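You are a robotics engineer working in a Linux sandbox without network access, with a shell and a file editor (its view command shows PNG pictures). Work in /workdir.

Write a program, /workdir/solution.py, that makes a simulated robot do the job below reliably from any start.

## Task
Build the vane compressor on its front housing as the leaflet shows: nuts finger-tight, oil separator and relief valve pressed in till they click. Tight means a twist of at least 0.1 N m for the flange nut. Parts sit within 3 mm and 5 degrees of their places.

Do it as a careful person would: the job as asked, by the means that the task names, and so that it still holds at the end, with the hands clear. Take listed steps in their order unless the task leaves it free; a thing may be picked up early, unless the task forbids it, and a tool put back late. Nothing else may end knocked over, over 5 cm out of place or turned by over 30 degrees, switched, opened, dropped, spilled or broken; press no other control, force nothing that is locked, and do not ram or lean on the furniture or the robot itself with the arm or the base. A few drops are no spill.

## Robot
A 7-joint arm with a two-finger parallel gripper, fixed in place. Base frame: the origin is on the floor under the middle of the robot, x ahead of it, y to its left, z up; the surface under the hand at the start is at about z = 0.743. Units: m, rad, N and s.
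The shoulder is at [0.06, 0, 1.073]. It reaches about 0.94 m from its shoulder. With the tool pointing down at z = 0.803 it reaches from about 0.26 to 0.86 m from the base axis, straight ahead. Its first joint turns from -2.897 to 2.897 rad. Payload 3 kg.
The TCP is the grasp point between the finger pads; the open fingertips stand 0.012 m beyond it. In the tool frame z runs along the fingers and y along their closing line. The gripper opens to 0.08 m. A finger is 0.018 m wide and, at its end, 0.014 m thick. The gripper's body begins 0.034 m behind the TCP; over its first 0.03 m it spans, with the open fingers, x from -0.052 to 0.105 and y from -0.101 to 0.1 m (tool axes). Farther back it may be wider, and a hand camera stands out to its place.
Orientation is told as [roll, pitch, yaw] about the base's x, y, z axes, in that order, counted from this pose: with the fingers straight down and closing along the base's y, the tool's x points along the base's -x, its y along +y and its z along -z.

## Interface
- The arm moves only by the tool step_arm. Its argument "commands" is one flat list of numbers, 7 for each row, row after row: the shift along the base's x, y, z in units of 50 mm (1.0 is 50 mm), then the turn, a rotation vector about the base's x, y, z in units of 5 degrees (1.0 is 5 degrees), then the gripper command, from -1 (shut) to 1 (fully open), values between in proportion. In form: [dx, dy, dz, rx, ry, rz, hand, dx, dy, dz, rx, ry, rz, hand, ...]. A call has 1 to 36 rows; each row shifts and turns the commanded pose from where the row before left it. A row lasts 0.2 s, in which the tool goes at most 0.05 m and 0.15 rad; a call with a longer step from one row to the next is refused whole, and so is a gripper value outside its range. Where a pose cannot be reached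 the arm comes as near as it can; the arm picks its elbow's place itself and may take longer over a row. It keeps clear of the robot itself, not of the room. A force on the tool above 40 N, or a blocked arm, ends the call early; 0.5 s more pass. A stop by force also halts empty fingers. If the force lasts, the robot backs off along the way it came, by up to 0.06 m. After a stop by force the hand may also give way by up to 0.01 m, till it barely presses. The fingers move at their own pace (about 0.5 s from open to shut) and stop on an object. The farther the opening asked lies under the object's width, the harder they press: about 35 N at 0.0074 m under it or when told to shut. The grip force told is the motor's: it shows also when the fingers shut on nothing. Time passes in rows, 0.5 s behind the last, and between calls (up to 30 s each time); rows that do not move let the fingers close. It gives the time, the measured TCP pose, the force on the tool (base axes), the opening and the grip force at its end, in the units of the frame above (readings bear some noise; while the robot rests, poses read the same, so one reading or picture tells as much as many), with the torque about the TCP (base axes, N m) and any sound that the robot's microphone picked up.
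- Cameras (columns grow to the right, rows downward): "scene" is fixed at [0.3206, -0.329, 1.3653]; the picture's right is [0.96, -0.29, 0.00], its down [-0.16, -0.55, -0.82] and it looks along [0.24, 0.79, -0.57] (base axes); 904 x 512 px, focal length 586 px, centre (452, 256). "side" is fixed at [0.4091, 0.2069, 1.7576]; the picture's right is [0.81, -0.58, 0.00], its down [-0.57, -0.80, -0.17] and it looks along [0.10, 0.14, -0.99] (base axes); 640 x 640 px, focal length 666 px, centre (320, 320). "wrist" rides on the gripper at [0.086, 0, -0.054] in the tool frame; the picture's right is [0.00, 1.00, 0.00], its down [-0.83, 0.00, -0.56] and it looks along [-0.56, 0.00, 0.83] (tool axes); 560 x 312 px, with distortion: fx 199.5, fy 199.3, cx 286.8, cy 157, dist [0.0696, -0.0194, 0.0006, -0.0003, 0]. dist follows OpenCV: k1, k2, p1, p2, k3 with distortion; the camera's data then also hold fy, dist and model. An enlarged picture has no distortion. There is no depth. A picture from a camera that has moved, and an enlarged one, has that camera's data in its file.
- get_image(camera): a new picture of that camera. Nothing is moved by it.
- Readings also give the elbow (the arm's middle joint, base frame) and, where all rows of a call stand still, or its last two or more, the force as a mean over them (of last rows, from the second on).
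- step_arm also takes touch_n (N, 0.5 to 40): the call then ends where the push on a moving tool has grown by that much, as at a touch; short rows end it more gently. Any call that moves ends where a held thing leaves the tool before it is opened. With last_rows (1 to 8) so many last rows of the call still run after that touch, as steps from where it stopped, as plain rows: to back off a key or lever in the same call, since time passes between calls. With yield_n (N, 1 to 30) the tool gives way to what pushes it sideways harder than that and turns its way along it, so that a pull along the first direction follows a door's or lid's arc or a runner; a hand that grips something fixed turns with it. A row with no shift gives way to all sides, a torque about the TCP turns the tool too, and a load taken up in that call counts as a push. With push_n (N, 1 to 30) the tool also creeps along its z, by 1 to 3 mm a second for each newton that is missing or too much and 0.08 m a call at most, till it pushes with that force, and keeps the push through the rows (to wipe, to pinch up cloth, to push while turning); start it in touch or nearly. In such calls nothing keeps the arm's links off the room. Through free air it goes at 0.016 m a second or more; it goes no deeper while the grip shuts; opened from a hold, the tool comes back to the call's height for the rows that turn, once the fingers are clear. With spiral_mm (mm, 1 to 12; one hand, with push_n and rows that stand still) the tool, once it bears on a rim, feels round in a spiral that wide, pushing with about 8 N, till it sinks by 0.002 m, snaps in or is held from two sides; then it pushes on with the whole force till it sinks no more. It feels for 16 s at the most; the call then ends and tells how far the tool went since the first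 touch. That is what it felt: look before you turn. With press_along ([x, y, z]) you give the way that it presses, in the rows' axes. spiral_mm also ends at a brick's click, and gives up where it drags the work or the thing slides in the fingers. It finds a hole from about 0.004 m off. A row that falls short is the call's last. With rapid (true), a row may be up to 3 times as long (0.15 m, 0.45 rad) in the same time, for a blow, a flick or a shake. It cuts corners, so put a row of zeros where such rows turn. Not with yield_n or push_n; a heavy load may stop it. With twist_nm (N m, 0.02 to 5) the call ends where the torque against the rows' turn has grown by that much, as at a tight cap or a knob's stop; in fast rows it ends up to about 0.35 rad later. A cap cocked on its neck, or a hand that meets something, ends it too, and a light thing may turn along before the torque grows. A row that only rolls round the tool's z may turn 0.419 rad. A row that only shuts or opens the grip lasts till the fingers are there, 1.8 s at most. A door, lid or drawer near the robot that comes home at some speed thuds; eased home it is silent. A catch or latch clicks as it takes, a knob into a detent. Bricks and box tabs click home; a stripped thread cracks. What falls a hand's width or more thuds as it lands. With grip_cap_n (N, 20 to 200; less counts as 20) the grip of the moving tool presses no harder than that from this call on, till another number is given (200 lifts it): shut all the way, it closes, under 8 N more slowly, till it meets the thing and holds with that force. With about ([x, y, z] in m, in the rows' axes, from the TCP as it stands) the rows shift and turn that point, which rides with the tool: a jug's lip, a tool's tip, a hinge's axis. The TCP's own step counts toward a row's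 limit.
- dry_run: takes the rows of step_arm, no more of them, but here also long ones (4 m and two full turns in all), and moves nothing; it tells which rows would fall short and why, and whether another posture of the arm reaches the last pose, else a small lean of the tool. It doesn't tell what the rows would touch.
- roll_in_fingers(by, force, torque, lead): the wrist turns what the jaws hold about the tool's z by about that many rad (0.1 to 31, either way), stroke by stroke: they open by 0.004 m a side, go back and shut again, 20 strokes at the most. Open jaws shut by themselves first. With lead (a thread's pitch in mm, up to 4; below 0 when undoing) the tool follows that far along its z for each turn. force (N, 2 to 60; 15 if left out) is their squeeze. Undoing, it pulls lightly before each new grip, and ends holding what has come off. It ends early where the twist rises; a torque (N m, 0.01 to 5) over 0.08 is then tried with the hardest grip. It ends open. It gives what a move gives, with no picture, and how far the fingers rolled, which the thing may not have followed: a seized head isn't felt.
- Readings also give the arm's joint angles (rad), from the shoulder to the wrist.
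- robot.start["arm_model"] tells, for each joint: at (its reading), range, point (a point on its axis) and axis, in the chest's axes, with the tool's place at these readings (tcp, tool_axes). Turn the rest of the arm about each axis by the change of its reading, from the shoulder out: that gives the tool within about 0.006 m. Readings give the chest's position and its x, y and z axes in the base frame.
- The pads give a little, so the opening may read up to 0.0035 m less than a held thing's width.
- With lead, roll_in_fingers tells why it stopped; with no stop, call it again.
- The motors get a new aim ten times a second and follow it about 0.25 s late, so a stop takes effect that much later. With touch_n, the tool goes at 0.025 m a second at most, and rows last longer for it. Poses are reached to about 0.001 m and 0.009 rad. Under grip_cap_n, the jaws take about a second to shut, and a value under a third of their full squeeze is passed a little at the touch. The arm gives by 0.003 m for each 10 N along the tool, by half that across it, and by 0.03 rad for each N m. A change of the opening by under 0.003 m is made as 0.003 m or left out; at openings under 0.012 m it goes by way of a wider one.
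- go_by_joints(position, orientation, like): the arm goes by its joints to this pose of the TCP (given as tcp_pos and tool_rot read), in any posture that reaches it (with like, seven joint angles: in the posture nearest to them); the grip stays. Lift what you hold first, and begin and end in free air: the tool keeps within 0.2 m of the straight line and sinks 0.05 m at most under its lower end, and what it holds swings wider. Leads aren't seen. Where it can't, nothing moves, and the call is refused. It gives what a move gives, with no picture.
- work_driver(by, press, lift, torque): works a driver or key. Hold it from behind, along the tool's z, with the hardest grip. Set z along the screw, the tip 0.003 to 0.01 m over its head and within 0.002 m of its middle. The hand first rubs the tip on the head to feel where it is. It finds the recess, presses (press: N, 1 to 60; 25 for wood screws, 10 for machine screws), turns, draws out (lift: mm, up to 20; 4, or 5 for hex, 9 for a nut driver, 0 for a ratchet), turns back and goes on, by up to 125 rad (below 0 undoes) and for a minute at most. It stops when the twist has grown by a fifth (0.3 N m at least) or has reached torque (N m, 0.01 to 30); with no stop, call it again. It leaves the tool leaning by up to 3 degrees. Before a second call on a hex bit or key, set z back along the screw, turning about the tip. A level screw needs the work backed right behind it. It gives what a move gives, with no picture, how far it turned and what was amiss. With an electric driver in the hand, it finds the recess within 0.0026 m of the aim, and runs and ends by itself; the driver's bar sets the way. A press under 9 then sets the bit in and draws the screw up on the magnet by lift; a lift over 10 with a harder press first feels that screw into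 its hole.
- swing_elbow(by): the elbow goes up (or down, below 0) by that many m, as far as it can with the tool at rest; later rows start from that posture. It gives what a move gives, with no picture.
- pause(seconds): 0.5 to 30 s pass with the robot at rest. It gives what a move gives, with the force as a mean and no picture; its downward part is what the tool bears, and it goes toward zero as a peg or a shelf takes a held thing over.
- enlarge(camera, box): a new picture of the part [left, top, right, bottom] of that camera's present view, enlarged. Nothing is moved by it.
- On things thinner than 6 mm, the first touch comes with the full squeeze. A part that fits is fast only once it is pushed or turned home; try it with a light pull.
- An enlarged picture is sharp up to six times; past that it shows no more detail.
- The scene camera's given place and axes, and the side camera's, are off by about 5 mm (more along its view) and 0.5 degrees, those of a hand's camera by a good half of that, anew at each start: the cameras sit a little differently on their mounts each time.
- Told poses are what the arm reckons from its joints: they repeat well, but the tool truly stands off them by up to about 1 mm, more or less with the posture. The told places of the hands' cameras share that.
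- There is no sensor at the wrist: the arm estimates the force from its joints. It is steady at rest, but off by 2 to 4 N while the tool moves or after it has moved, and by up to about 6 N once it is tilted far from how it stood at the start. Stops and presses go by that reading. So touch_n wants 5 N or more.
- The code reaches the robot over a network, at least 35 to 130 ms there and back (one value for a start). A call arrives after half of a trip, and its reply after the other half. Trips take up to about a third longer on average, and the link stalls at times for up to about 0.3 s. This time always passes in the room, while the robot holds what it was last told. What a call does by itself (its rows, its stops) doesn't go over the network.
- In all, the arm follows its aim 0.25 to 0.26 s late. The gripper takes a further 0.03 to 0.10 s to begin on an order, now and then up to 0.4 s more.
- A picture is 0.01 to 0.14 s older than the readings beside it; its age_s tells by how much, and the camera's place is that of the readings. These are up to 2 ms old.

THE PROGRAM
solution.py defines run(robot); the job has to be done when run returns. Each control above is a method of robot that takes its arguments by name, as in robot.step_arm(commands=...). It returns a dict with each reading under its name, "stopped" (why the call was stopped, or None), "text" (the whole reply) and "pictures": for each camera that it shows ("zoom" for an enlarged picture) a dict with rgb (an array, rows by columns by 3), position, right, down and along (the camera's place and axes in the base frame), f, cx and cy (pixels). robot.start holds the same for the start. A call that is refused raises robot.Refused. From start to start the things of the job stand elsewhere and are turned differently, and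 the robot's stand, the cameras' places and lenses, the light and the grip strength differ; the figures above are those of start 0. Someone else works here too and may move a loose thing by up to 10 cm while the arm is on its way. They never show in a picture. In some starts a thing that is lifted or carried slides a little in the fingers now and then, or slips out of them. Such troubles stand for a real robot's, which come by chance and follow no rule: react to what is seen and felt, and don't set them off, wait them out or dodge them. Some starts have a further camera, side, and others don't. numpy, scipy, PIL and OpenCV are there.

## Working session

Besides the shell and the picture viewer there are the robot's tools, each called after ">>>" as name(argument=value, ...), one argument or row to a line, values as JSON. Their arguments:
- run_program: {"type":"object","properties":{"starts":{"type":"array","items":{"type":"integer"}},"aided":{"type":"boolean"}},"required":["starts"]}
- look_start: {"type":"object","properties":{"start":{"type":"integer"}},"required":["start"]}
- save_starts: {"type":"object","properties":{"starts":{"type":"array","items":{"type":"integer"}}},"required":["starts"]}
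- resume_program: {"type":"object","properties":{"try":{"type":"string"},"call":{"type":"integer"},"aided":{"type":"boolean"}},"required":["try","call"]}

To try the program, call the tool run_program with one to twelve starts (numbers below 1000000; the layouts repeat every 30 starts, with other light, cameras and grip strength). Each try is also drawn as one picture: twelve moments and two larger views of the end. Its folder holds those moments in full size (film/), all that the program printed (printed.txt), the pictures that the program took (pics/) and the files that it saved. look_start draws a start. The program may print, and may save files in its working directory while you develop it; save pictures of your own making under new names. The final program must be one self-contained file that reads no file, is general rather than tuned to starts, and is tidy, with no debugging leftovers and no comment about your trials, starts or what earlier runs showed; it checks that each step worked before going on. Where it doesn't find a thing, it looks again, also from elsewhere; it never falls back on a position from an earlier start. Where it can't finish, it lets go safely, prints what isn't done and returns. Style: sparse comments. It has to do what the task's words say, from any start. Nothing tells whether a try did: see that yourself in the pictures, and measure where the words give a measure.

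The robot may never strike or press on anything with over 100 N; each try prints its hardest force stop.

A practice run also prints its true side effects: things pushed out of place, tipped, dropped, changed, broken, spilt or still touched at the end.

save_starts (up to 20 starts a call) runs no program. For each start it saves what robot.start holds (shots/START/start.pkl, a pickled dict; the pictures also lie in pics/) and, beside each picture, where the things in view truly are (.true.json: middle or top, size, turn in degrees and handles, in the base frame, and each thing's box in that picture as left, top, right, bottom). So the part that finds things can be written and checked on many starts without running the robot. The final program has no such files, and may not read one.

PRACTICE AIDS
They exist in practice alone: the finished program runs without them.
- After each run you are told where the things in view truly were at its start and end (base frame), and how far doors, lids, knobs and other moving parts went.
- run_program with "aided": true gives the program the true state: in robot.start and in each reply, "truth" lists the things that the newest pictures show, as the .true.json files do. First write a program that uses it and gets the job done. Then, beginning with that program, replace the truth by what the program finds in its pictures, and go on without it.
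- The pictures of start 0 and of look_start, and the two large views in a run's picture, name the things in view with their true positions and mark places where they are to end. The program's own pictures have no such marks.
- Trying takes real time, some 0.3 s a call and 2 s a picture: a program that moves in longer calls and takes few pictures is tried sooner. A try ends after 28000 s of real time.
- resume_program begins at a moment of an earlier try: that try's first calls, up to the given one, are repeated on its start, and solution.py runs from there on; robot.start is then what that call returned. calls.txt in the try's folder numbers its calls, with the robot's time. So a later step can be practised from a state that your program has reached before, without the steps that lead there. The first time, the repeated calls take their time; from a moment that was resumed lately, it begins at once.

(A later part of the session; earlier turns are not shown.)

```bash
cd /workdir; ls; ls dev runs | head -150; wc -l src/*; cat dev/build.sh; cat dev/resume.py; cat dev/plant.py; cat /tmp/ov2.py
```

```text
__pycache__
dev
pics
runs
shots
solution.py
src
start0
dev:
b.sh
brief.py
build.sh
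debug.py
drop.py
ed.py
final_040.py
g1.py
g2.py
g3.py
g4.py
g5.py
geo.py
lib.py
log.sh
mont.py
piclist.py
plant.py
plot.py
resume.py
setdown.py
show.sh
snaptest.py
src_040
survey_data.py
t1.py
t10.py
t11.py
t12.py
t13.py
t14.py
t15.py
t16.py
t17.py
t18.py
t19.py
t2.py
t20.py
t21.py
t22.py
t23.py
t24.py
t25.py
t26.py
t27.py
t28.py
t29.py
t3.py
t30.py
t31.py
t32.py
t33.py
t34.py
t35.py
t36.py
t37.py
t38.py
t4.py
t40.py
t41.py
t42.py
t43.py
t44.py
t45.py
t46.py
t5.py
t50.py
t51.py
t52.py
t53.py
t54.py
t6.py
t7.py
t8.py
t9.py
x0.py
x1.py
x2.py

runs:
001_start0
003_start0
004_start0
005_start0
006_start0
007_start0
007_start13
007_start4
008_start0
009_start0
010_start0
011_start0
012_start0
013_start0
013_start3
014_start1
014_start10
014_start11
014_start12
014_start2
014_start5
014_start8
014_start9
015_start1
016_start1
017_start1
018_start1
019_start1
020_start2
021_start2
022_start3
022_start4
022_start5
023_start12
023_start4
023_start5
024_start0
024_start11
024_start3
024_start9
025_start1
025_start10
025_start13
025_start6
025_start7
025_start8
026_start1
026_start10
026_start14
026_start8
027_start10
027_start13
027_start14
027_start8
028_start0
029_start10
029_start14
029_start7
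029_start9
030_start31
030_start32
030_start33
030_start34
031_start35
031_start36
031_start37
031_start38
032_start36
032_start39
    90 src/a_core.py
   267 src/b_parts.py
   338 src/c_vision.py
   283 src/d_arm.py
   129 src/e_bench.py
   361 src/f_survey.py
   266 src/g_plan.py
   548 src/h_job.py
  2282 total
#!/bin/bash
# build.sh [final | extra overlay files]
cd /workdir
if [ "$1" = final ]; then cat src/*.py | grep -v '#DBG$' > solution.py; else cat src/*.py dev/debug.py "$@" > solution.py; fi
python3 -m py_compile solution.py && wc -l solution.py
import sys, glob, base64, zlib
run, done = sys.argv[1], int(sys.argv[2]); last = int(sys.argv[3]) if len(sys.argv) > 3 else 99
d = glob.glob(f'/workdir/runs/{run}*')[0]
blob = base64.b64encode(zlib.compress(open(f'{d}/ck{done:02d}.pkl', 'rb').read())).decode()
print([l for l in open(d + '/printed.txt') if l.strip().endswith(f'checkpoint {done}')])
open('/tmp/ov.py', 'w').write(f"""
import base64 as _b64, zlib as _z
_ck = _pickle.loads(_z.decompress(_b64.b64decode('{blob}')))
STEPS = STEPS[:{last}]
_build = Builder.build
def _resume(b):
    shapes = {{s.name: s for s in globals().values() if isinstance(s, Shape)}}
    for n, p, loose, sb in _ck['things']:
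        t = Thing(shapes[n], np.array(p), loose); t.setbacks = sb; b.bench.things.append(t)
        if t.shape is HOUSING: b.survey.housing = t
        if t.shape is TRAY: b.survey.tray = t
        if t.shape is LEAFLET: b.survey.leaflet = t
    b.bench.table, b.bench.clutter = _ck['table'], np.array(_ck['clutter'], float).reshape(-1, 3)
    c = b.arm.camera = Camera.__new__(Camera); c.mount, c.gain = np.array(_ck['mount']), np.array(_ck['gain'])
    b.arm.aim, b.arm.opening, b.done = np.array(_ck['aim']), _ck['opening'], _ck['done']
    note('resumed', (b.arm.pose - b.arm.aim)[:3, 3])
    b.survey.take_stock = lambda: None
    _build(b)
Builder.build = _resume
""")

ATTEMPTS = 45
_deliver = Builder.deliver
def _plant(b, target, seat):
    arm, part = b.arm, b.arm.held
    cases = _CASES.get(part.shape.name)
    if target is not seat or not cases:
        return _deliver(b, target, seat)
    r, a = cases.pop(0)
    H = b.survey.housing.pose
    ghost = Thing(NUT, H @ shift(*polar(r, a * DEG)[:2], -52))
    b.bench.things.remove(part)
    plan = b.planner.side_pinch(ghost)
    b.bench.things.append(part)
    if not plan:
        note('ODD cannot plant', r, a)
        return _plant(b, target, seat)
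    tool, gap = plan
    pose = tool @ inv(arm.grasp)
    back = (ghost.centre - apply(pose, part.shape.middle)) * [1, 1, 0]
    tool = shift(*back + EZ * max(0, H[2, 3] - 50.5 - part.shape.lowest(pose))) @ tool
    note('ODD PLANT', part.shape.name, r, a)
    arm.travel(withdrawn(tool, 25))
    arm.move(tool, 4, touch_n=9)
    arm.held = None
    arm.grip(b.width + 8)
    arm.move(withdrawn(tool, 25), 8)
    b.miss(part, ghost.centre)
    return None
Builder.deliver = _plant

_CASES = {'flange nut': [(55, 55), (55, 55), (48, 140)]}
_way, _fish = Planner.way_clear, Builder.fish_out
# first case: switch the prevention off, to exercise the reaction to a caught part
def _way_clear(p, part):
    return np.zeros(3) if len(_CASES['flange nut']) == 2 and not _caught else _way(p, part)
_caught = []
_wf = Arm.work_free
def _work_free(a):
    if a.wary: _caught.append(1); note('ODD work_free', a.force)
    _wf(a)
Planner.way_clear, Arm.work_free = _way_clear, _work_free
```

```bash
cd /workdir; diff -r dev/src_040 src
```

```text
diff -r dev/src_040/d_arm.py src/d_arm.py
81c81,84
<     """The robot's moves. aim is the commanded pose; grasp is the tool's pose in the frame of the held thing."""
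---
>     """The robot's moves.
> 
>     aim: the commanded pose; grasp: the tool's pose in the frame of the held thing; wary: the way up may be barred.
>     """
89c92
<         self.fell_short = False
---
>         self.fell_short = self.wary = False
150a154,155
>             self.wary |= 'passed its limit' in why
>             if 'passed its limit' in why: note('ODD FORCE', why[:80])  #DBG
172a178,190
>     def work_free(self):
>         """If wary, rises by feel. A part that holds the hand back is let go; a caught hand backs out."""
>         for _ in range(4):
>             if not self.wary or not self.nudge(50 * EZ, 3, touch_n=18):
>                 self.wary = False
>                 return
>             self.nudge(-4 * EZ, 2, touch_n=25)
>             if self.held:
>                 self.grip(self.gap + 8)
>                 raise Slipped(f'the {self.held.shape.name} was caught')
>             self.nudge(-20 * self.aim[:3, 2] * [1, 1, 0], 3, touch_n=10)
>         raise Blocked('the hand is caught')
> 
175a194
>         self.work_free()
193a213
>         self.work_free()
diff -r dev/src_040/g_plan.py src/g_plan.py
6a7
> CLEAR_OF_RIM = 54
7a9
> SIDE_LEANS = np.arange(50, 69, 2) * DEG
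63a66,70
> def withdrawn(tool, rise):
>     """The tool on its way out: straight up, or twice as far back along the fingers if they lean far over."""
>     return shift(z=rise) @ tool if -tool[2, 2] > np.cos(MOST_LEAN + DEG) else tool @ shift(z=-2 * rise)
> 
> 
141c148
<                 rooms.append(self.bench.hand_room(shift(z=rise) @ step @ tool, gap, [part]))
---
>                 rooms.append(self.bench.hand_room(withdrawn(step @ tool, rise), gap, [part]))
149c156
<     def easiest(self, options, gaps, part, budget=np.inf, path=(np.eye(4),)):
---
>     def easiest(self, options, gaps, part, budget=np.inf, path=(np.eye(4),), most_lean=MOST_LEAN):
154c161
<             if -tool[2, 2] > np.cos(MOST_LEAN) and abs(tool[2, 1]) < 0.55 and strain(tool) < 0.98 and repeats < 2:
---
>             if -tool[2, 2] > np.cos(most_lean) and abs(tool[2, 1]) < 0.55 and strain(tool) < 0.98 and repeats < 2:
174a182,189
>     def way_clear(self, part):
>         """The shift that brings a part out from under the housing's rim; zero if it can be lifted where it lies."""
>         face = next(t.pose[:3, 3] for t in self.bench.things if t.shape is HOUSING)
>         inmost = min((apply(part.pose, part.shape.feelers) - face) * [1, 1, 0], key=norm)
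>         if norm(inmost) > CLEAR_OF_RIM or part.centre[2] > face[2] - 20:
>             return np.zeros(3)
>         return unit(inmost) * CLEAR_OF_RIM - inmost + 7 * EZ
> 
176a192,193
>         way = self.way_clear(part)
>         path = [np.eye(4), shift(*way)] if way.any() else [np.eye(4)]
185c202
<             taking, tool, gap = self.easiest(options, gaps, part, budget)
---
>             taking, tool, gap = self.easiest(options, gaps, part, budget, path)
228a246,264
>         return self.first_in_reach(plans)
> 
>     def side_pinch(self, part):
>         """How to pinch a part with the hand leaning far over, as tool pose and opening; None if there is no room."""
>         skin, plans = apply(part.pose, part.shape.feelers), []
>         floor, height = skin[:, 2].min(), np.ptp(skin[:, 2])
>         for way in np.arange(36) * 10 * DEG:
>             options = []
>             for lean, rise in itertools.product(SIDE_LEANS, (0.8, height / 5)):
>                 tool = tool_pose(np.zeros(3), way + np.pi, polar(lean, way - np.pi / 2))
>                 corner = np.append(part.centre[:2], floor + rise) + polar(2, way)
>                 askew = abs(np.sin(2 * (heading(part.pose[:3, 2]) - way))) * np.sin(tilt(part.pose))
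>                 options.append((askew, shift(*corner - apply(tool, [-PAD_HALF, 0, FINGERTIP])) @ tool))
>             width = np.ptp(skin @ polar(1, way + np.pi / 2))
>             gaps = [(cost, width + spare) for cost, spare in ((0, 12), (0.3, 6)) if width + spare < 80]
>             plans.append(self.easiest(options, gaps, part, most_lean=np.pi / 2))
>         return self.first_in_reach(plans)
> 
>     def first_in_reach(self, plans):
diff -r dev/src_040/h_job.py src/h_job.py
135a136,162
>     def fish_out(self, part):
>         """Brings a part from under the housing's rim into the open; False if there is no room for that."""
>         arm, plan = self.arm, self.planner.side_pinch(part)
>         if not plan:
>             return False
>         tool, gap = plan
>         note('ODD fish', desc(inv(self.survey.housing.pose) @ part.pose), posture(tool), strain(tool), gap)  #DBG
>         self.planner.thwarted.append(tool)
>         arm.travel(withdrawn(tool, 25), gap)
>         with suppress(Blocked):
>             arm.settle(withdrawn(tool, 25))
>             if not arm.move(tool, 4, touch_n=9):
>                 arm.settle(tool, tolerance=0.8, tries=2)
>             arm.grip(0)
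>         note('ODD fished', (arm.pose - tool)[:3, 3], arm.gap, arm.force, arm.reading['joint angles'])  #DBG
>         grasp = inv(part.pose) @ arm.pose
>         for _ in range(2):
>             with suppress(Blocked):
>                 arm.move(withdrawn(tool, 25), 4, touch_n=18)
>         arm.wary |= arm.is_off(withdrawn(tool, 25), 10)
>         if arm.gap > 2 and not arm.opening:
>             arm.held, arm.grasp, arm.held_gap, self.width = part, grasp, arm.gap, arm.gap
>             self.set_down()
>         else:
>             self.miss(part, part.centre)
>         return True
> 
142a170,171
>         if self.planner.way_clear(parts[0]).any() and self.fish_out(parts[0]):
>             raise Setback(f'the {seat.shape.name} lay under the rim of the housing')
152,154c181,184
<             parts[0].setbacks += 4
<             if not self.drag_out(parts[0]) and len(self.bench.loose(seat.shape)) == 1:
<                 self.miss(parts[0], parts[0].centre)
---
>             part = parts[0]
>             part.setbacks += 4
>             if not (self.drag_out(part) or self.fish_out(part)) and len(self.bench.loose(seat.shape)) == 1:
>                 self.miss(part, part.centre)
195c225,231
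<         arm.nudge(20 * EZ, 8)
---
>         way = self.planner.way_clear(part)
>         if way.any():
>             arm.nudge(way, 3, touch_n=18)
>             arm.wary = True
>             arm.work_free()
>         else:
>             arm.nudge(20 * EZ, 8)
214c250,251
<         part.pose = pose
---
>         # The flange of an upturned nut hides which way its flats face.
>         part.pose = placed(part.pose, pose[:3, 3]) if shape is NUT and tilt(pose) > 3 else pose
```

```bash
cd /workdir; cat src/d_arm.py; cat dev/debug.py
```

```text
# ---------------------------------------------------------------- arm

DOWN = np.diag([-1.0, 1, -1, 1])
SHOULDER = np.array([60.0, 0, 1073])
UPPER_ARM, LOWER_ARM = 327, 393
WRIST_CAMERA = np.array([[0, -0.827, -0.562, 85], [1, 0, 0, 0], [0, -0.562, 0.827, -55], [0, 0, 0, 1]])
MID_TWIST, TWIST_RANGE = 0.8, 2.7
STIFFNESS = 3.4


class Setback(Exception):
    """A step went wrong and may be tried again."""


class Slipped(Setback):
    """The part is not where it should be."""


class Blocked(Setback):
    """The robot ended a move early."""


class Unfinished(Exception):
    """The job cannot go on."""


def tool_pose(point, yaw, lean=np.zeros(3)):
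    return shift(*point) @ turn(lean) @ spin(yaw) @ DOWN


def posture(tool):
    """The tool's lean, the arm's azimuth and the wrist's twist against it."""
    lean = swing(-EZ, tool[:3, 2])
    azimuth = heading(apply(tool, -207 * EZ) - SHOULDER)
    yaw = heading(-(turn(-lean) @ tool)[:3, 0])
    return lean, azimuth, wrap(yaw - azimuth - MID_TWIST) + MID_TWIST


def wrist_of(tool, lean, azimuth):
    return apply(tool, -207 * EZ) - apply(turn(lean), polar(88, azimuth))


def elbow_angles(wrist):
    """Seen from the wrist: how steeply the shoulder lies above it, and the elbow above the shoulder."""
    back = SHOULDER - wrist
    bend = np.arccos(np.clip((back @ back + LOWER_ARM ** 2 - UPPER_ARM ** 2) / (2 * LOWER_ARM * norm(back)), -1, 1))
    return np.arcsin(unit(back)[2]), bend


def forearm(tool):
    wrist = wrist_of(tool, *posture(tool)[:2])
    slope, bend = elbow_angles(wrist)
    return shift(*wrist) @ spin(heading(SHOULDER - wrist)) @ turn(-EY * (slope + 0.7 * bend))


def strain(tool):
    """0 where the arm is at ease, over 1 where it cannot hold the pose."""
    lean, azimuth, twist = posture(tool)
    wrist = wrist_of(tool, lean, azimuth)
    sideways, outward = abs(lean @ polar(1, azimuth)), lean @ polar(1, azimuth - np.pi / 2)
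    return max(0, (norm(wrist - SHOULDER) - 674) / 40, (260 - norm((wrist - SHOULDER)[:2])) / 80,
               (outward + sum(elbow_angles(wrist)) - 1.67) / 0.55,
               (abs(twist - MID_TWIST) + 0.5 * sideways - TWIST_RANGE) / 0.3 + 1)


def glide(a, b, step, turn_step=0.13, eased=True):
    """Poses from a to b, turning the wrist the way that its joint allows."""
    (lean_a, *yaw_a), (lean_b, *yaw_b) = posture(a), posture(b)
    yaw_a, yaw_b = sum(yaw_a), sum(yaw_b)
    need = max(norm(b[:3, 3] - a[:3, 3]) / step, (abs(yaw_b - yaw_a) + norm(lean_b - lean_a)) / turn_step)
    speeds = np.ones(max(1, int(np.ceil(need))))
    if eased and need > 0.6:
        speeds = np.r_[0.4, speeds, 0.3]
    return [tool_pose(a[:3, 3] + s * (b[:3, 3] - a[:3, 3]), yaw_a + s * (yaw_b - yaw_a),
                      lean_a + s * (lean_b - lean_a)) for s in np.cumsum(speeds) / speeds.sum()]


class Arm:
    """The robot's moves.

    aim: the commanded pose; grasp: the tool's pose in the frame of the held thing; wary: the way up may be barred.
    """

    def __init__(self, robot, bench):
        self.robot, self.bench, self.reading = robot, bench, robot.start
        self.aim, self.opening = self.pose, self.gap
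        self.camera = self.held = self.grasp = None
        self.held_gap = 0.0
        self.clicks = 0
        self.fell_short = self.wary = False
        self.out_of_reach = []

    @property
    def pose(self):
        rotation = Rotation.from_euler('xyz', self.reading['tool_rot']).as_rotvec()
        return shift(*np.array(self.reading['tcp_pos']) * 1000) @ turn(rotation) @ DOWN

    @property
    def gap(self):
        return self.reading['finger_gap'] * 1000

    @property
    def force(self):
        return np.array(self.reading['ft_force'])

    @property
    def cramped(self):
        return self.fell_short or abs(self.reading['joint angles'][2]) > (2 if self.held else 1.3)

    @property
    def load_pose(self):
        return self.pose @ inv(self.grasp)

    def is_off(self, goal, tolerance):
        return max(norm(self.pose[:3, 3] - goal[:3, 3]), 150 * norm(between(self.pose, goal))) > tolerance

    def rows(self, start, poses):
        hand = float(np.clip(self.opening / 40 - 1, -1, 1))
        return [float(v) for a, b in zip([start] + poses, poses)
                for v in (*(b[:3, 3] - a[:3, 3]) / 50, *between(a, b) / (5 * DEG), hand)]

    def can_follow(self, poses):
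        if all(strain(p) < 0.2 and norm(posture(p)[0]) < 0.2 for p in poses):
            return True
        try:
            reply = self.robot.dry_run(commands=self.rows(self.aim, poses[::-max(2, len(poses) // 30 + 1)][::-1]))
        except self.robot.Refused:
            note('dry run refused')  #DBG
            return False
        if 'would fall short' in reply: note('dry', reply['text'][:200], desc(poses[-1]), np.array(posture(poses[-1])[0]), posture(poses[-1])[1:], strain(poses[-1]))  #DBG
        return 'would fall short' not in reply

    def reaches(self, tool):
        if not self.can_follow(glide(self.aim, shift(z=40) @ tool, 40, 0.2, False) + [tool]):
            self.out_of_reach.append(tool)
        return not self.fails_at(tool)

    def fails_at(self, tool):
        return any(norm(tool[:3, 3] - p[:3, 3]) < 30 and norm(between(tool, p)) < 0.15 for p in self.out_of_reach)

    def take(self, reading):
        self.reading = reading
        self.clicks += any(sound in str(reading.get('heard')) for sound in ('click', 'snap'))
        if reading.get('heard'): note('heard', reading['heard'])  #DBG

    def follow(self, poses, **options):
        """Runs one row for each pose; True if a touch ended it."""
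        for k in range(0, len(poses), 36):
            start, batch = self.aim, poses[k:k + 36]
            self.take(self.robot.step_arm(commands=self.rows(start, batch), **options))
            why = self.reading['stopped'] or ''
            self.wary |= 'passed its limit' in why
            if 'passed its limit' in why: note('ODD FORCE', why[:80])  #DBG
            if not why and self.is_off(batch[-1], 20):
                why, self.fell_short = 'the arm fell short', True
            touched = 'as was asked' in why
            if touched:
                way = unit(batch[-1][:3, 3] - start[:3, 3])
                self.aim = shift(*way * (way @ (self.pose[:3, 3] - batch[-1][:3, 3]))) @ batch[-1]
            else:
                self.aim = self.pose if why else batch[-1]
            if self.held and ('left the tool' in why or self.gap < 0.4 * self.held_gap):
                raise Slipped(f'the {self.held.shape.name} slipped out of the fingers')
            if touched:
                return True
            if why:
                raise Blocked(why)
        return False

    def move(self, goal, step=40, **options):
        return self.follow(glide(self.aim, goal, step, eased=not options), **options)

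    def nudge(self, vector, step=15, **options):
        return self.move(shift(*vector) @ self.aim, step, **options)

    def work_free(self):
        """If wary, rises by feel. A part that holds the hand back is let go; a caught hand backs out."""
        for _ in range(4):
            if not self.wary or not self.nudge(50 * EZ, 3, touch_n=18):
                self.wary = False
                return
            self.nudge(-4 * EZ, 2, touch_n=25)
            if self.held:
                self.grip(self.gap + 8)
                raise Slipped(f'the {self.held.shape.name} was caught')
            self.nudge(-20 * self.aim[:3, 2] * [1, 1, 0], 3, touch_n=10)
        raise Blocked('the hand is caught')

    def travel(self, goal, opening=None):
        """Goes up, across and down to the goal; the fingers take the new opening once they are up."""
        opening = self.opening if opening is None else opening
        self.work_free()
        if self.cramped:
            self.park()
        gap = self.gap if self.held else opening
        for ascent, rest in self.bench.routes(self.aim, goal, gap, self.held, self.grasp):
            if self.can_follow(ascent + rest):
                if opening != self.opening:
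                    self.follow(ascent)
                    self.opening, ascent = opening, []
                self.follow(ascent + rest)
                if self.is_off(goal, 3):
                    note('off course', (self.pose - goal)[:3, 3], between(self.pose, goal))  #DBG
                    self.aim = self.pose
                    self.move(goal, 15)
                return
        raise Setback('no free way for the arm')

    def park(self):
        """Takes the hand up and back, and gives a cramped arm an easy posture there."""
        self.work_free()
        azimuth, table, cramped = float(heading(self.aim[:3, 3])), self.bench.table, self.cramped
        point = polar(420, azimuth) + EZ * (table + 350)
        for goal in (shift(z=max(table + 240 - self.aim[2, 3], 0)) @ self.aim, tool_pose(point, azimuth)):
            with suppress(Blocked):
                self.move(goal, 25)
        if cramped:
            note('ODD unwinding', self.reading['joint angles'])  #DBG
            with suppress(self.robot.Refused):
                self.take(self.robot.go_by_joints(position=(point / 1000).tolist(), orientation=[0, 0, azimuth],
                                                  like=[azimuth, -0.6, 0, 2.5, 0, 1.2, 0]))
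            self.aim, self.fell_short = self.pose, False

    def settle(self, goal, point=np.zeros(3), tolerance=0.6, tries=4):
        """Steers till a point that rides with the tool is where the goal pose has it."""
        self.follow(glide(self.aim, goal, 12) + [goal])
        for k in range(tries):
            miss, twist = apply(goal, point) - apply(self.pose, point), between(self.pose, goal)
            twist *= norm(twist) > 0.009
            if norm(miss * [1, 1, 0.6]) < tolerance + 0.06 * k and not twist.any():
                break
            miss -= np.cross(twist, goal[:3, :3] @ point)
            self.aim = placed(turn(-0.8 * twist) @ self.aim, self.aim[:3, 3] - 0.75 * miss)
            self.follow([goal] * 2)
        note('  settled', k, apply(self.pose, point) - apply(goal, point), between(goal, self.pose) * 100)  #DBG

    def press(self, force, reach=45):
        """Pushes down, giving way sideways, till the tool rests under the force or after a click; returns its pose."""
        bias, top, clicks = self.force * [1, 1, 0], self.pose[2, 3], self.clicks
        reached, still = self.pose, False
        for _ in range(16):
            load = self.force - bias
            note('  press', round(reached[2, 3] - top, 1), round(reached[2, 3] - self.aim[2, 3], 1), self.force, round(self.gap, 1))  #DBG
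            if still and (load[2] > force - 2 or self.clicks > clicks) or reached[2, 3] < top - reach:
                break
            down = np.clip((force - load[2]) / STIFFNESS, still, 5)
            step = np.append(np.clip(load[:2] * 0.12, -1, 1), -down)
            try:
                self.follow([shift(*step * share) @ self.aim for share in (0.35, 0.7, 1)])
            except Blocked:
                return min(reached, self.pose, key=lambda p: p[2, 3])
            reached, still = self.pose, reached[2, 3] - self.pose[2, 3] < 0.2
        self.move(placed(self.aim, self.pose[:3, 3]), 6)
        return reached

    def feel_in(self):
        with suppress(Blocked):
            self.follow([self.aim] * 2, push_n=8, spiral_mm=3, press_along=[0, 0, -1])
        self.aim = self.pose

    def grip(self, opening):
        self.opening = opening
        self.follow([self.aim])

    def roll(self, angle, opening):
        """Sets the jaws, then turns about the tool's own axis."""
        self.opening = opening
        self.follow([self.aim @ spin(a) for a in np.linspace(0, angle, int(abs(angle) / 0.415) + 2)])

    def look(self, point, radius):
        """A wrist picture of the ball round a point."""
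        q = apply(inv(self.pose @ WRIST_CAMERA), point)
        ray = q[:2] / max(q[2], 20)
        spread = min(ray @ ray, 2)
        centre = ray * 199.5 * (1 + 0.07 * spread - 0.02 * spread ** 2) + [287, 157]
        half = np.clip(radius / max(q[2], 20) * 210, 26, 156) * np.array([560 / 312, 1])
        centre = np.clip(centre, half, [560, 312] - half)
        box = [int(round(v)) for v in (*centre - half, *centre + half)]
        picture = self.robot.enlarge(camera='wrist', box=box)['pictures']['zoom']
        self.camera = self.camera or Camera(picture)
        return View(picture, self.camera, fingers(self.pose, self.gap))


import time as _time, pickle as _pickle, traceback as _tb, os as _os
np.set_printoptions(suppress=True, linewidth=220, precision=2)
_t0 = _time.time(); _shown = [0]; _robot = [None]
def note(*a): print(f'[{_time.time() - _t0:.0f}s #{getattr(_robot[0], "_n", 0)}]', *a, flush=True)
def desc(p): return f"({p[0,3]:.1f},{p[1,3]:.1f},{p[2,3]:.1f}) yaw {heading(p[:,0])/DEG:.1f} tilt {tilt(p)/DEG:.1f}"
def show(v, items, screens=(), text=''):
    im = np.clip(v.rgb[..., ::-1], 0, 255).astype(np.uint8).copy()
    raw = cv2.imencode('.png', np.clip(v.rgb / v.camera.gain + .5, 0, 255).astype(np.uint8))[1]
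    for i, (shape, pose) in enumerate(items):
        e, s = v.features(shape, pose, list(screens) + (items[:i] if text == 'hover' else []))
        for u in v.trace(e, pose)[1]: cv2.circle(im, tuple(int(x) for x in np.clip(u * 16, -1e6, 1e6)), 7, [(0,255,0),(255,0,255),(255,255,0),(0,0,255)][i % 4], -1, cv2.LINE_AA, 4)
    _shown[0] += 1
    label = f'{_shown[0]} {text}'
    cv2.putText(im, label, (4, 18), 0, .6, (0,0,0), 3); cv2.putText(im, label, (4, 18), 0, .6, (0,255,255), 1)
    name = f'v{_shown[0]:03d}_{text.split()[0]}'
    cv2.imwrite(name + '.jpg', im)
    sc = lambda l: [(s.name, p) for s, p in l]
    _pickle.dump(dict(raw=raw, told=v.told, f=v.f, centre=v.centre, mount=v.camera.mount, gain=v.camera.gain, own=sc(v.screens), items=sc(items), screens=sc(screens)), open(name + '.pkl', 'wb'))
    print('        <', name)
def checkpoint(b):
    a = b.arm
    _pickle.dump(dict(things=[(t.shape.name, t.pose.tolist(), t.loose, t.setbacks) for t in b.bench.things], table=float(b.bench.table), clutter=b.bench.clutter.round().astype(int).tolist(),
                      mount=a.camera.mount.tolist(), gain=a.camera.gain.tolist(), aim=a.aim.tolist(), opening=float(a.opening), done=b.done), open(f'ck{b.done:02d}.pkl', 'wb'))
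    note('checkpoint', b.done, a.reading['joint angles'])
def after_step(b):
    checkpoint(b)
    if 'truth' not in b.arm.robot.start: return
    H = b.survey.housing.pose
    for t in b.arm.robot.get_image(camera='wrist')['truth']:
        q = apply(inv(H), np.array(t['centre']) * 1e3)
        if np.hypot(*q[:2]) < 60 and t['name'] == STEPS[b.done - 1][0].name: note('  TRUTH', t['name'], q.round(1), round(t['yaw'] - heading(H[:3, 0]) / DEG, 1), t['tilt'], np.array(t['foot_top_z']) * 1e3 - H[2, 3])
_run = run
def run(robot):
    _robot[0] = robot
    try: _run(robot)
    except Exception: print(_tb.format_exc())
    import resource; note('END'); note('ODD peak MB', resource.getrusage(0).ru_maxrss // 1024, 'cpu', round(_time.process_time()))
    print('\n' * 2500)
```

```bash
cd /workdir; sed -n 1,330p src/h_job.py
```

```text
# ---------------------------------------------------------------- job

# Each step: part, host, place in the host's frame, mouth, depths and guide (see Seat).
STEPS = (
    [(BEARING, HOUSING, shift(z=-15.5), 15.5, (2.5, 1.7), HOUSING),
     (CYLINDER, HOUSING, shift(), STUD_TOP, (STUD_TOP, 45), HOUSING),
     (ROTOR, HOUSING, shift(z=-38), 40, (40, 30), CYLINDER)]
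    + [(VANE, ROTOR, spin(k * SLOT_PITCH) @ shift(18, 8, 38), 39.5, (24, 15, 7), ROTOR) for k in range(2, 7)]
    + [(SLEEVE, CYLINDER, shift(*p), 40, (22, 15, 9), CYLINDER) for p in SLEEVE_HOLES]
    + [(PLATE, HOUSING, shift(z=40), 26, (26, 18), CYLINDER),
       (BEARING, PLATE, shift(z=10), 15.5, (2.5, 1.7), PLATE)]
    + [(NUT, HOUSING, shift(*STUDS[k][:2], 54), STUD_TOP - 54, (1.5, 0), PLATE) for k in (0, 2, 1, 3)]
    + [(VALVE, PLATE, shift(*VALVE_PORT, 6), 8, (8, 2.2), PLATE),
       (SEPARATOR, PLATE, shift(*SEPARATOR_PORT, 6), 8, (8, 4), PLATE)])
SNAP_FITS = (VALVE, SEPARATOR)
ATTEMPTS = 30
HANDY_LIES = (100, 60, -40)
HOVER = 12
FLUSH = 1.8
PRESS_FORCE = 31
FREE_THREAD = 36.3
SHAFT_GRIP = FINGERTIP + 88
NUT_GRIP = FINGERTIP + 13.3
STROKE, STROKE_END = 240 * DEG, -1.75


class Builder:
    def __init__(self, robot):
        self.bench = Bench()
        self.arm = Arm(robot, self.bench)
        self.survey = Survey(self.arm, self.bench)
        self.planner = Planner(self.arm, self.bench)
        self.done = self.detours = 0
        self.width = 0.0
        self.last_seen = {}

    def build(self):
        self.survey.take_stock()
        checkpoint(self)  #DBG
        fitted = {HOUSING: self.survey.housing}
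        fitted.update({t.shape: t for t in self.bench.things if not t.loose})  #DBG
        seated = {step[0]: [] for step in STEPS}
        for shape, host, local, mouth, depths, guide in STEPS:
            if any(local is step[2] for step in STEPS[:self.done]): continue  #DBG
            note('=====', shape.name, self.done, self.arm.reading['t'])  #DBG
            seat = Seat(shape, fitted[host], local, mouth, depths, fitted[guide])
            fitted[shape] = self.install(seat)
            seated[shape].append((seat, fitted[shape]))
            if shape is VANE:
                self.index_rotor(fitted[ROTOR], [vane for _, vane in seated[VANE]])
            if shape is NUT and len(seated[NUT]) == len(STUDS):
                # Each nut slackens the earlier ones a little, so all get a second turn.
                for seat, nut in seated[NUT]:
                    nut.slack = True
                    self.install(seat, nut)
            self.done += 1
            after_step(self)  #DBG

    def install(self, seat, part=None):
        arm, target, self.detours = self.arm, seat, 0
        for _ in range(ATTEMPTS):
            try:
                if not part:
                    target = target if arm.held else self.fetch(seat)
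                    part = self.deliver(target, seat)
                if part and self.finish(part, seat):
                    part.loose = False
                    return part
                if part and part.loose:
                    part = None
            except Slipped as trouble:
                print(trouble)
                lost, part = arm.held or part, None
                where = apply(arm.load_pose, lost.shape.middle) if arm.held else lost.centre
                if arm.held and norm((where - seat.pose[:3, 3])[:2]) < 6:
                    part, lost.pose = lost, seat.pose
                else:
                    self.miss(lost, where)
                arm.held = None
            except (Setback, arm.robot.Refused) as trouble:
                print(trouble)
        raise Unfinished(f'the {seat.shape.name} could not be fitted')

    def miss(self, part, where):
        self.bench.things.remove(part)
        self.last_seen[part.shape] = where

    def handiest(self, spots, part):
        """Spots for a part, those with room round them and within easy reach first."""
        things = [apply(pose, shape.feelers) for shape, pose in self.bench.others(part)]
        obstacles = np.vstack([self.bench.clutter] + things)
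        crowded = np.maximum(135 - cKDTree(obstacles[:, :2]).query(spots[:, :2])[0], 0)
        remote = abs(norm(spots[:, :2], axis=1) - 520)
        return spots[np.argsort(0.1 * crowded ** 2 + 2 * remote + 0.3 * norm(spots - part.centre, axis=1))]

    def free_spot(self, part):
        spots = lattice(np.arange(-250, 151, 25), np.arange(-270, -89, 20), [-FACE_HEIGHT])
        return self.handiest(apply(self.survey.housing.pose, spots), part)[0]

    def rests(self, part):
        """Places where a part can be set down to be taken anew."""
        tray = self.survey.tray
        for place in RACKED[VANE] if part.shape is VANE else ():
            if all(norm((t.centre - apply(tray.pose, place))[:2]) > 10 for t in self.bench.things if t is not part):
                yield Seat(VANE, tray, shift(*place), TRAY_TOP - place[2], (11, 7))
        yield Spot(part.shape, self.free_spot(part), HANDY_LIES[self.detours % len(HANDY_LIES)] * DEG)

    def ways_out(self, part):
        """Shifts that bring a part to where it can be taken, the shortest first."""
        for length in (25, 45, 70, 100, 135):
            goals = self.handiest(part.centre + [polar(length, k * 15 * DEG) for k in range(24)], part)
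            yield from (way for way in goals - part.centre if self.planner.can_take(part, way))

    def drag_out(self, part):
        """Draws a part out of a tight or far corner with a fingertip; False if there is no room for that."""
        arm = self.arm
        for way in itertools.islice(self.ways_out(part), 6):
            for stroke in (way, way / 2, way / 4):
                plan = self.planner.drag(part, stroke) if norm(stroke) > 10 else None
                if plan:
                    tool, gap = plan
                    note('drag', stroke @ self.survey.housing.pose[:3, :3], gap, desc(inv(self.survey.housing.pose) @ tool @ DOWN), round(strain(tool), 2))  #DBG
                    arm.travel(shift(z=25) @ tool, gap)
                    self.miss(part, part.centre + stroke)
                    arm.move(shift(z=-6) @ tool, 2.5, touch_n=7)
                    arm.move(shift(z=arm.pose[2, 3] - tool[2, 3] - 2.5) @ tool)
                    note('  on top', (arm.pose - tool)[:3, 3], arm.force)  #DBG
                    arm.nudge(stroke, 4, touch_n=18)
                    note('  dragged', (arm.pose - tool)[:3, 3], arm.force, arm.reading['stopped'])  #DBG
                    arm.nudge(30 * EZ, 8)
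                    return True
        return False

    def fish_out(self, part):
        """Brings a part from under the housing's rim into the open; False if there is no room for that."""
        arm, plan = self.arm, self.planner.side_pinch(part)
        if not plan:
            return False
        tool, gap = plan
        note('ODD fish', desc(inv(self.survey.housing.pose) @ part.pose), posture(tool), strain(tool), gap)  #DBG
        self.planner.thwarted.append(tool)
        arm.travel(withdrawn(tool, 25), gap)
        with suppress(Blocked):
            arm.settle(withdrawn(tool, 25))
            if not arm.move(tool, 4, touch_n=9):
                arm.settle(tool, tolerance=0.8, tries=2)
            arm.grip(0)
        note('ODD fished', (arm.pose - tool)[:3, 3], arm.gap, arm.force, arm.reading['joint angles'])  #DBG
        grasp = inv(part.pose) @ arm.pose
        for _ in range(2):
            with suppress(Blocked):
                arm.move(withdrawn(tool, 25), 4, touch_n=18)
        arm.wary |= arm.is_off(withdrawn(tool, 25), 10)
        if arm.gap > 2 and not arm.opening:
            arm.held, arm.grasp, arm.held_gap, self.width = part, grasp, arm.gap, arm.gap
            self.set_down()
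        else:
            self.miss(part, part.centre)
        return True

    def choose_plan(self, seat):
        """The easiest way to fill a seat: straight from where a part lies, else by way of a rest."""
        parts = sorted(self.bench.loose(seat.shape), key=lambda p: p.setbacks)
        parts = [p for p in parts if norm((p.centre - seat.pose[:3, 3])[:2]) < 12] or parts
        if seat.shape is BEARING:
            # One behind the housing goes first, before the compressor grows in front of it.
            parts = [min(parts, key=lambda p: (p.setbacks // 4, norm(p.centre - self.survey.on_table(0, 110))))]
        if self.planner.way_clear(parts[0]).any() and self.fish_out(parts[0]):
            raise Setback(f'the {seat.shape.name} lay under the rim of the housing')
        ways = itertools.chain(((0, part, seat) for part in parts),
                               ((3, part, rest) for part in parts for rest in self.rests(part)))
        cheapest, best = np.inf, None
        for detour, part, place in ways:
            extra = detour + part.setbacks
            plan = self.planner.plan(part, place) if extra + 1.7 < cheapest else None
            if plan and plan.cost + extra < cheapest:
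                cheapest, best = plan.cost + extra, plan
        if not best:
            part = parts[0]
            part.setbacks += 4
            if not (self.drag_out(part) or self.fish_out(part)) and len(self.bench.loose(seat.shape)) == 1:
                self.miss(part, part.centre)
            raise Setback(f'the {seat.shape.name} lay where the fingers cannot take it')
        return best

    def fetch(self, seat):
        """Takes up a part for the seat; returns the place to which this grasp can bring it."""
        arm, shape = self.arm, seat.shape
        lacking = len(self.bench.loose(shape)) < sum(step[0] is shape for step in STEPS[self.done:])
        if lacking and shape in self.last_seen and self.survey.search_near(shape, self.last_seen[shape]):
            del self.last_seen[shape]
        if not self.bench.loose(shape) and not self.survey.search_everywhere(shape):
            raise Unfinished(f'no {shape.name} is in sight')
        plan = self.choose_plan(seat)
        part = plan.part
        part.setbacks += 1
        self.planner.thwarted.append(plan.tool)
        note('plan', round(plan.cost, 2), type(plan.seat).__name__, plan.seat is seat, 'part', desc(inv(self.survey.housing.pose) @ part.pose), 'grasp', desc(plan.grasp.pose @ DOWN), plan.opening, 'lean', round(tilt(plan.tool @ DOWN) / DEG), 'strain', round(strain(plan.tool), 2))  #DBG
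        local = inv(part.pose) @ plan.tool
        top = apply(part.pose, shape.feelers)[:, 2].max()
        arm.travel(shift(z=top + 12 - FINGER.lowest(plan.tool)) @ plan.tool, plan.opening)
        self.recheck(part)
        tool = part.pose @ local
        if norm(between(plan.tool, tool)) > 0.25 or self.planner.crowding(tool, plan.opening, part) == np.inf:
            raise Setback(f'the {shape.name} has moved')
        if arm.follow(glide(arm.aim, placed(tool, [*tool[:2, 3], arm.aim[2, 3]]), 10)) or arm.move(tool, 5, touch_n=9):
            if arm.pose[2, 3] > tool[2, 3] + 2:
                self.survey.review(part.centre)
                raise Setback(f'the fingers met something above the {shape.name}')
        else:
            arm.settle(tool, tolerance=0.8, tries=2)
        arm.grip(0)
        note('  gripped', round(arm.gap, 1), arm.reading['grasp_force'], arm.force)  #DBG
        if abs(arm.gap + 1 - plan.grasp.width) > 2:
            if part.setbacks > 1 and arm.gap < 2:
                self.miss(part, part.centre)
            arm.grip(plan.opening)
            raise Setback(f'the grip on the {shape.name} failed')
        self.planner.thwarted.clear()
        error = inv(tool) @ arm.pose
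        arm.grasp = plan.grasp.pose @ shift(error[0, 3], 0, error[2, 3]) @ turn(EY * error[0, 2])
        arm.held, arm.held_gap, arm.clicks, self.width = part, arm.gap, 0, plan.grasp.width
        way = self.planner.way_clear(part)
        if way.any():
            arm.nudge(way, 3, touch_n=18)
            arm.wary = True
            arm.work_free()
        else:
            arm.nudge(20 * EZ, 8)
        return plan.seat

    def recheck(self, part):
        """Measures a part afresh just before it is taken."""
        shape, screens = part.shape, self.bench.others(part)
        view = self.arm.look(part.centre, shape.radius + 8)
        sight = spin(heading(part.centre - view.eye))
        poses = [refine(shape, part.pose, [view], slack, sight, screens) for slack in (RESTING, SIDEWAYS)]
        stances = headings(shape, placed(part.pose, EZ * part.pose[2, 3]), shape.fold if tilt(part.pose) < 0.05 else 1)
        fits = [(match(shape, p, [view], screens), p) for p in poses]
        fits += detect(shape, view, stances, part.centre, 10, screens=screens)
        score, pose = max(fits, key=lambda f: f[0] - 0.03 * norm(apply(f[1], shape.middle) - part.centre))
        pose = nearest_twin(shape, pose, part.pose)
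        note('  recheck', round(score, 2), (pose - part.pose)[:3, 3], round(between(part.pose, pose)[2] / DEG, 1)); show(view, [(shape, pose)], screens, f'recheck {score:.2f}')  #DBG
        if score < 0.4:
            if shape not in RACKED or not self.survey.follow_tray():
                self.miss(part, part.centre)
            raise Setback(f'the {shape.name} is no longer where it was')
        # The flange of an upturned nut hides which way its flats face.
        part.pose = placed(part.pose, pose[:3, 3]) if shape is NUT and tilt(pose) > 3 else pose

    def deliver(self, target, seat):
        """Brings the held part to the target, or else to a rest; returns it if it is now on its seat."""
        part = self.arm.held
        for place in itertools.chain([target], self.rests(part)):
            for attempt in range(3):
                goal, opening = self.line_up(place)
                if goal is None:
                    break
                if self.lead_in(place, goal, attempt):
                    if place is seat:
                        self.fasten(part, seat)
                    self.let_go(opening)
                    if isinstance(place, Spot):
                        self.detours += 1
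                        self.miss(part, place.point)
                    elif place is not seat:
                        part.pose = place.pose
                    return part if place is seat else None
        self.set_down()
        return None

    def set_down(self):
        """Lowers the held part onto a free spot, however it sits in the fingers, and lets go."""
        arm, part = self.arm, self.arm.held
        spot = self.free_spot(part)
        with suppress(Setback):
            arm.travel(tool_pose(spot + 130 * EZ, heading(spot)))
        with suppress(Setback):
            arm.move(placed(arm.aim, [*arm.aim[:2, 3], spot[2]]), 4, touch_n=7)
        self.let_go(self.width + 10)
        self.miss(part, part.centre)

    def line_up(self, place):
        """Holds the part over a place and measures both; returns where to let it go and the opening for that."""
        arm, part = self.arm, self.arm.held
        drift, measured = np.zeros(3), False
        for _ in range(4):
            _, tool, opening = self.planner.release_pose(part, arm.grasp, self.width, place)
            if tool is None:
                break
            goal = tool @ inv(arm.grasp)
            over = shift(z=place.depth(goal) + HOVER) @ tool
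            if measured and norm(over[:3, 3] - arm.aim[:3, 3]) < 6 and norm(between(over, arm.aim)) < 0.07:
                return shift(*drift) @ goal, opening
            arm.travel(over)
            view = arm.look(apply(arm.load_pose, part.shape.middle) - 15 * EZ, max(part.shape.radius + 15, 45))
            if part.shape is not VANE:
                self.measure_grasp(view)
            measured = True
            if place.guide:
                drift = self.drift(place.guide, view, arm.load_pose, part)
            show(view, [(part.shape, arm.load_pose)] + ([(place.guide.shape, shift(*drift) @ place.guide.pose)] if place.guide else []), self.bench.others(part, place.guide), 'hover')  #DBG
        return None, None

    def measure_grasp(self, view):
        """Finds how the part sits in the fingers: as it was taken or slid down, else also shifted and turned."""
        arm, shape, pose = self.arm, self.arm.held.shape, self.arm.load_pose
        screens = self.bench.others(arm.held)
        frame = spin(heading(arm.pose[:3, 1]) - np.pi / 2)
        large = shape.size > 60
        sliding = np.array([1e-3, 1, 5, 1e-5, 1e-5, 0.2 if large else 1e-5])
        free = sliding + [3, 0, 0, 0.1 * large, 0.2, 0]

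        def fit(starts, slack):
            fits = [refine(shape, p, [view], slack, frame, screens) for p in starts]
            return best_of((evidence(shape, p, [view], screens)[0], p) for p in fits)

        score, seen = fit([shift(z=-z) @ pose for z in (0, 3.5, 7, 10.5)], sliding)
        note('  in hand', round(score, 2), (apply(seen, shape.middle) - apply(pose, shape.middle)) @ frame[:3, :3])  #DBG
        slid = [shift(z=z) @ pose for z in range(-21, 22, 3)]
        swung = [about(apply(arm.pose, 5 * EZ), frame[:3, 1] * a * DEG) @ seen for a in np.arange(-45, 46, 7.5)]
        for starts in ([seen], slid + swung):
            other, turned = fit(starts, free)
            clear = other > score + 0.1 and (score < 0.5 or norm(between(seen, turned)) > 4 * DEG)
            if clear or large and len(starts) == 1:
                score, seen = other, turned
            if score > 0.5:
                break
```

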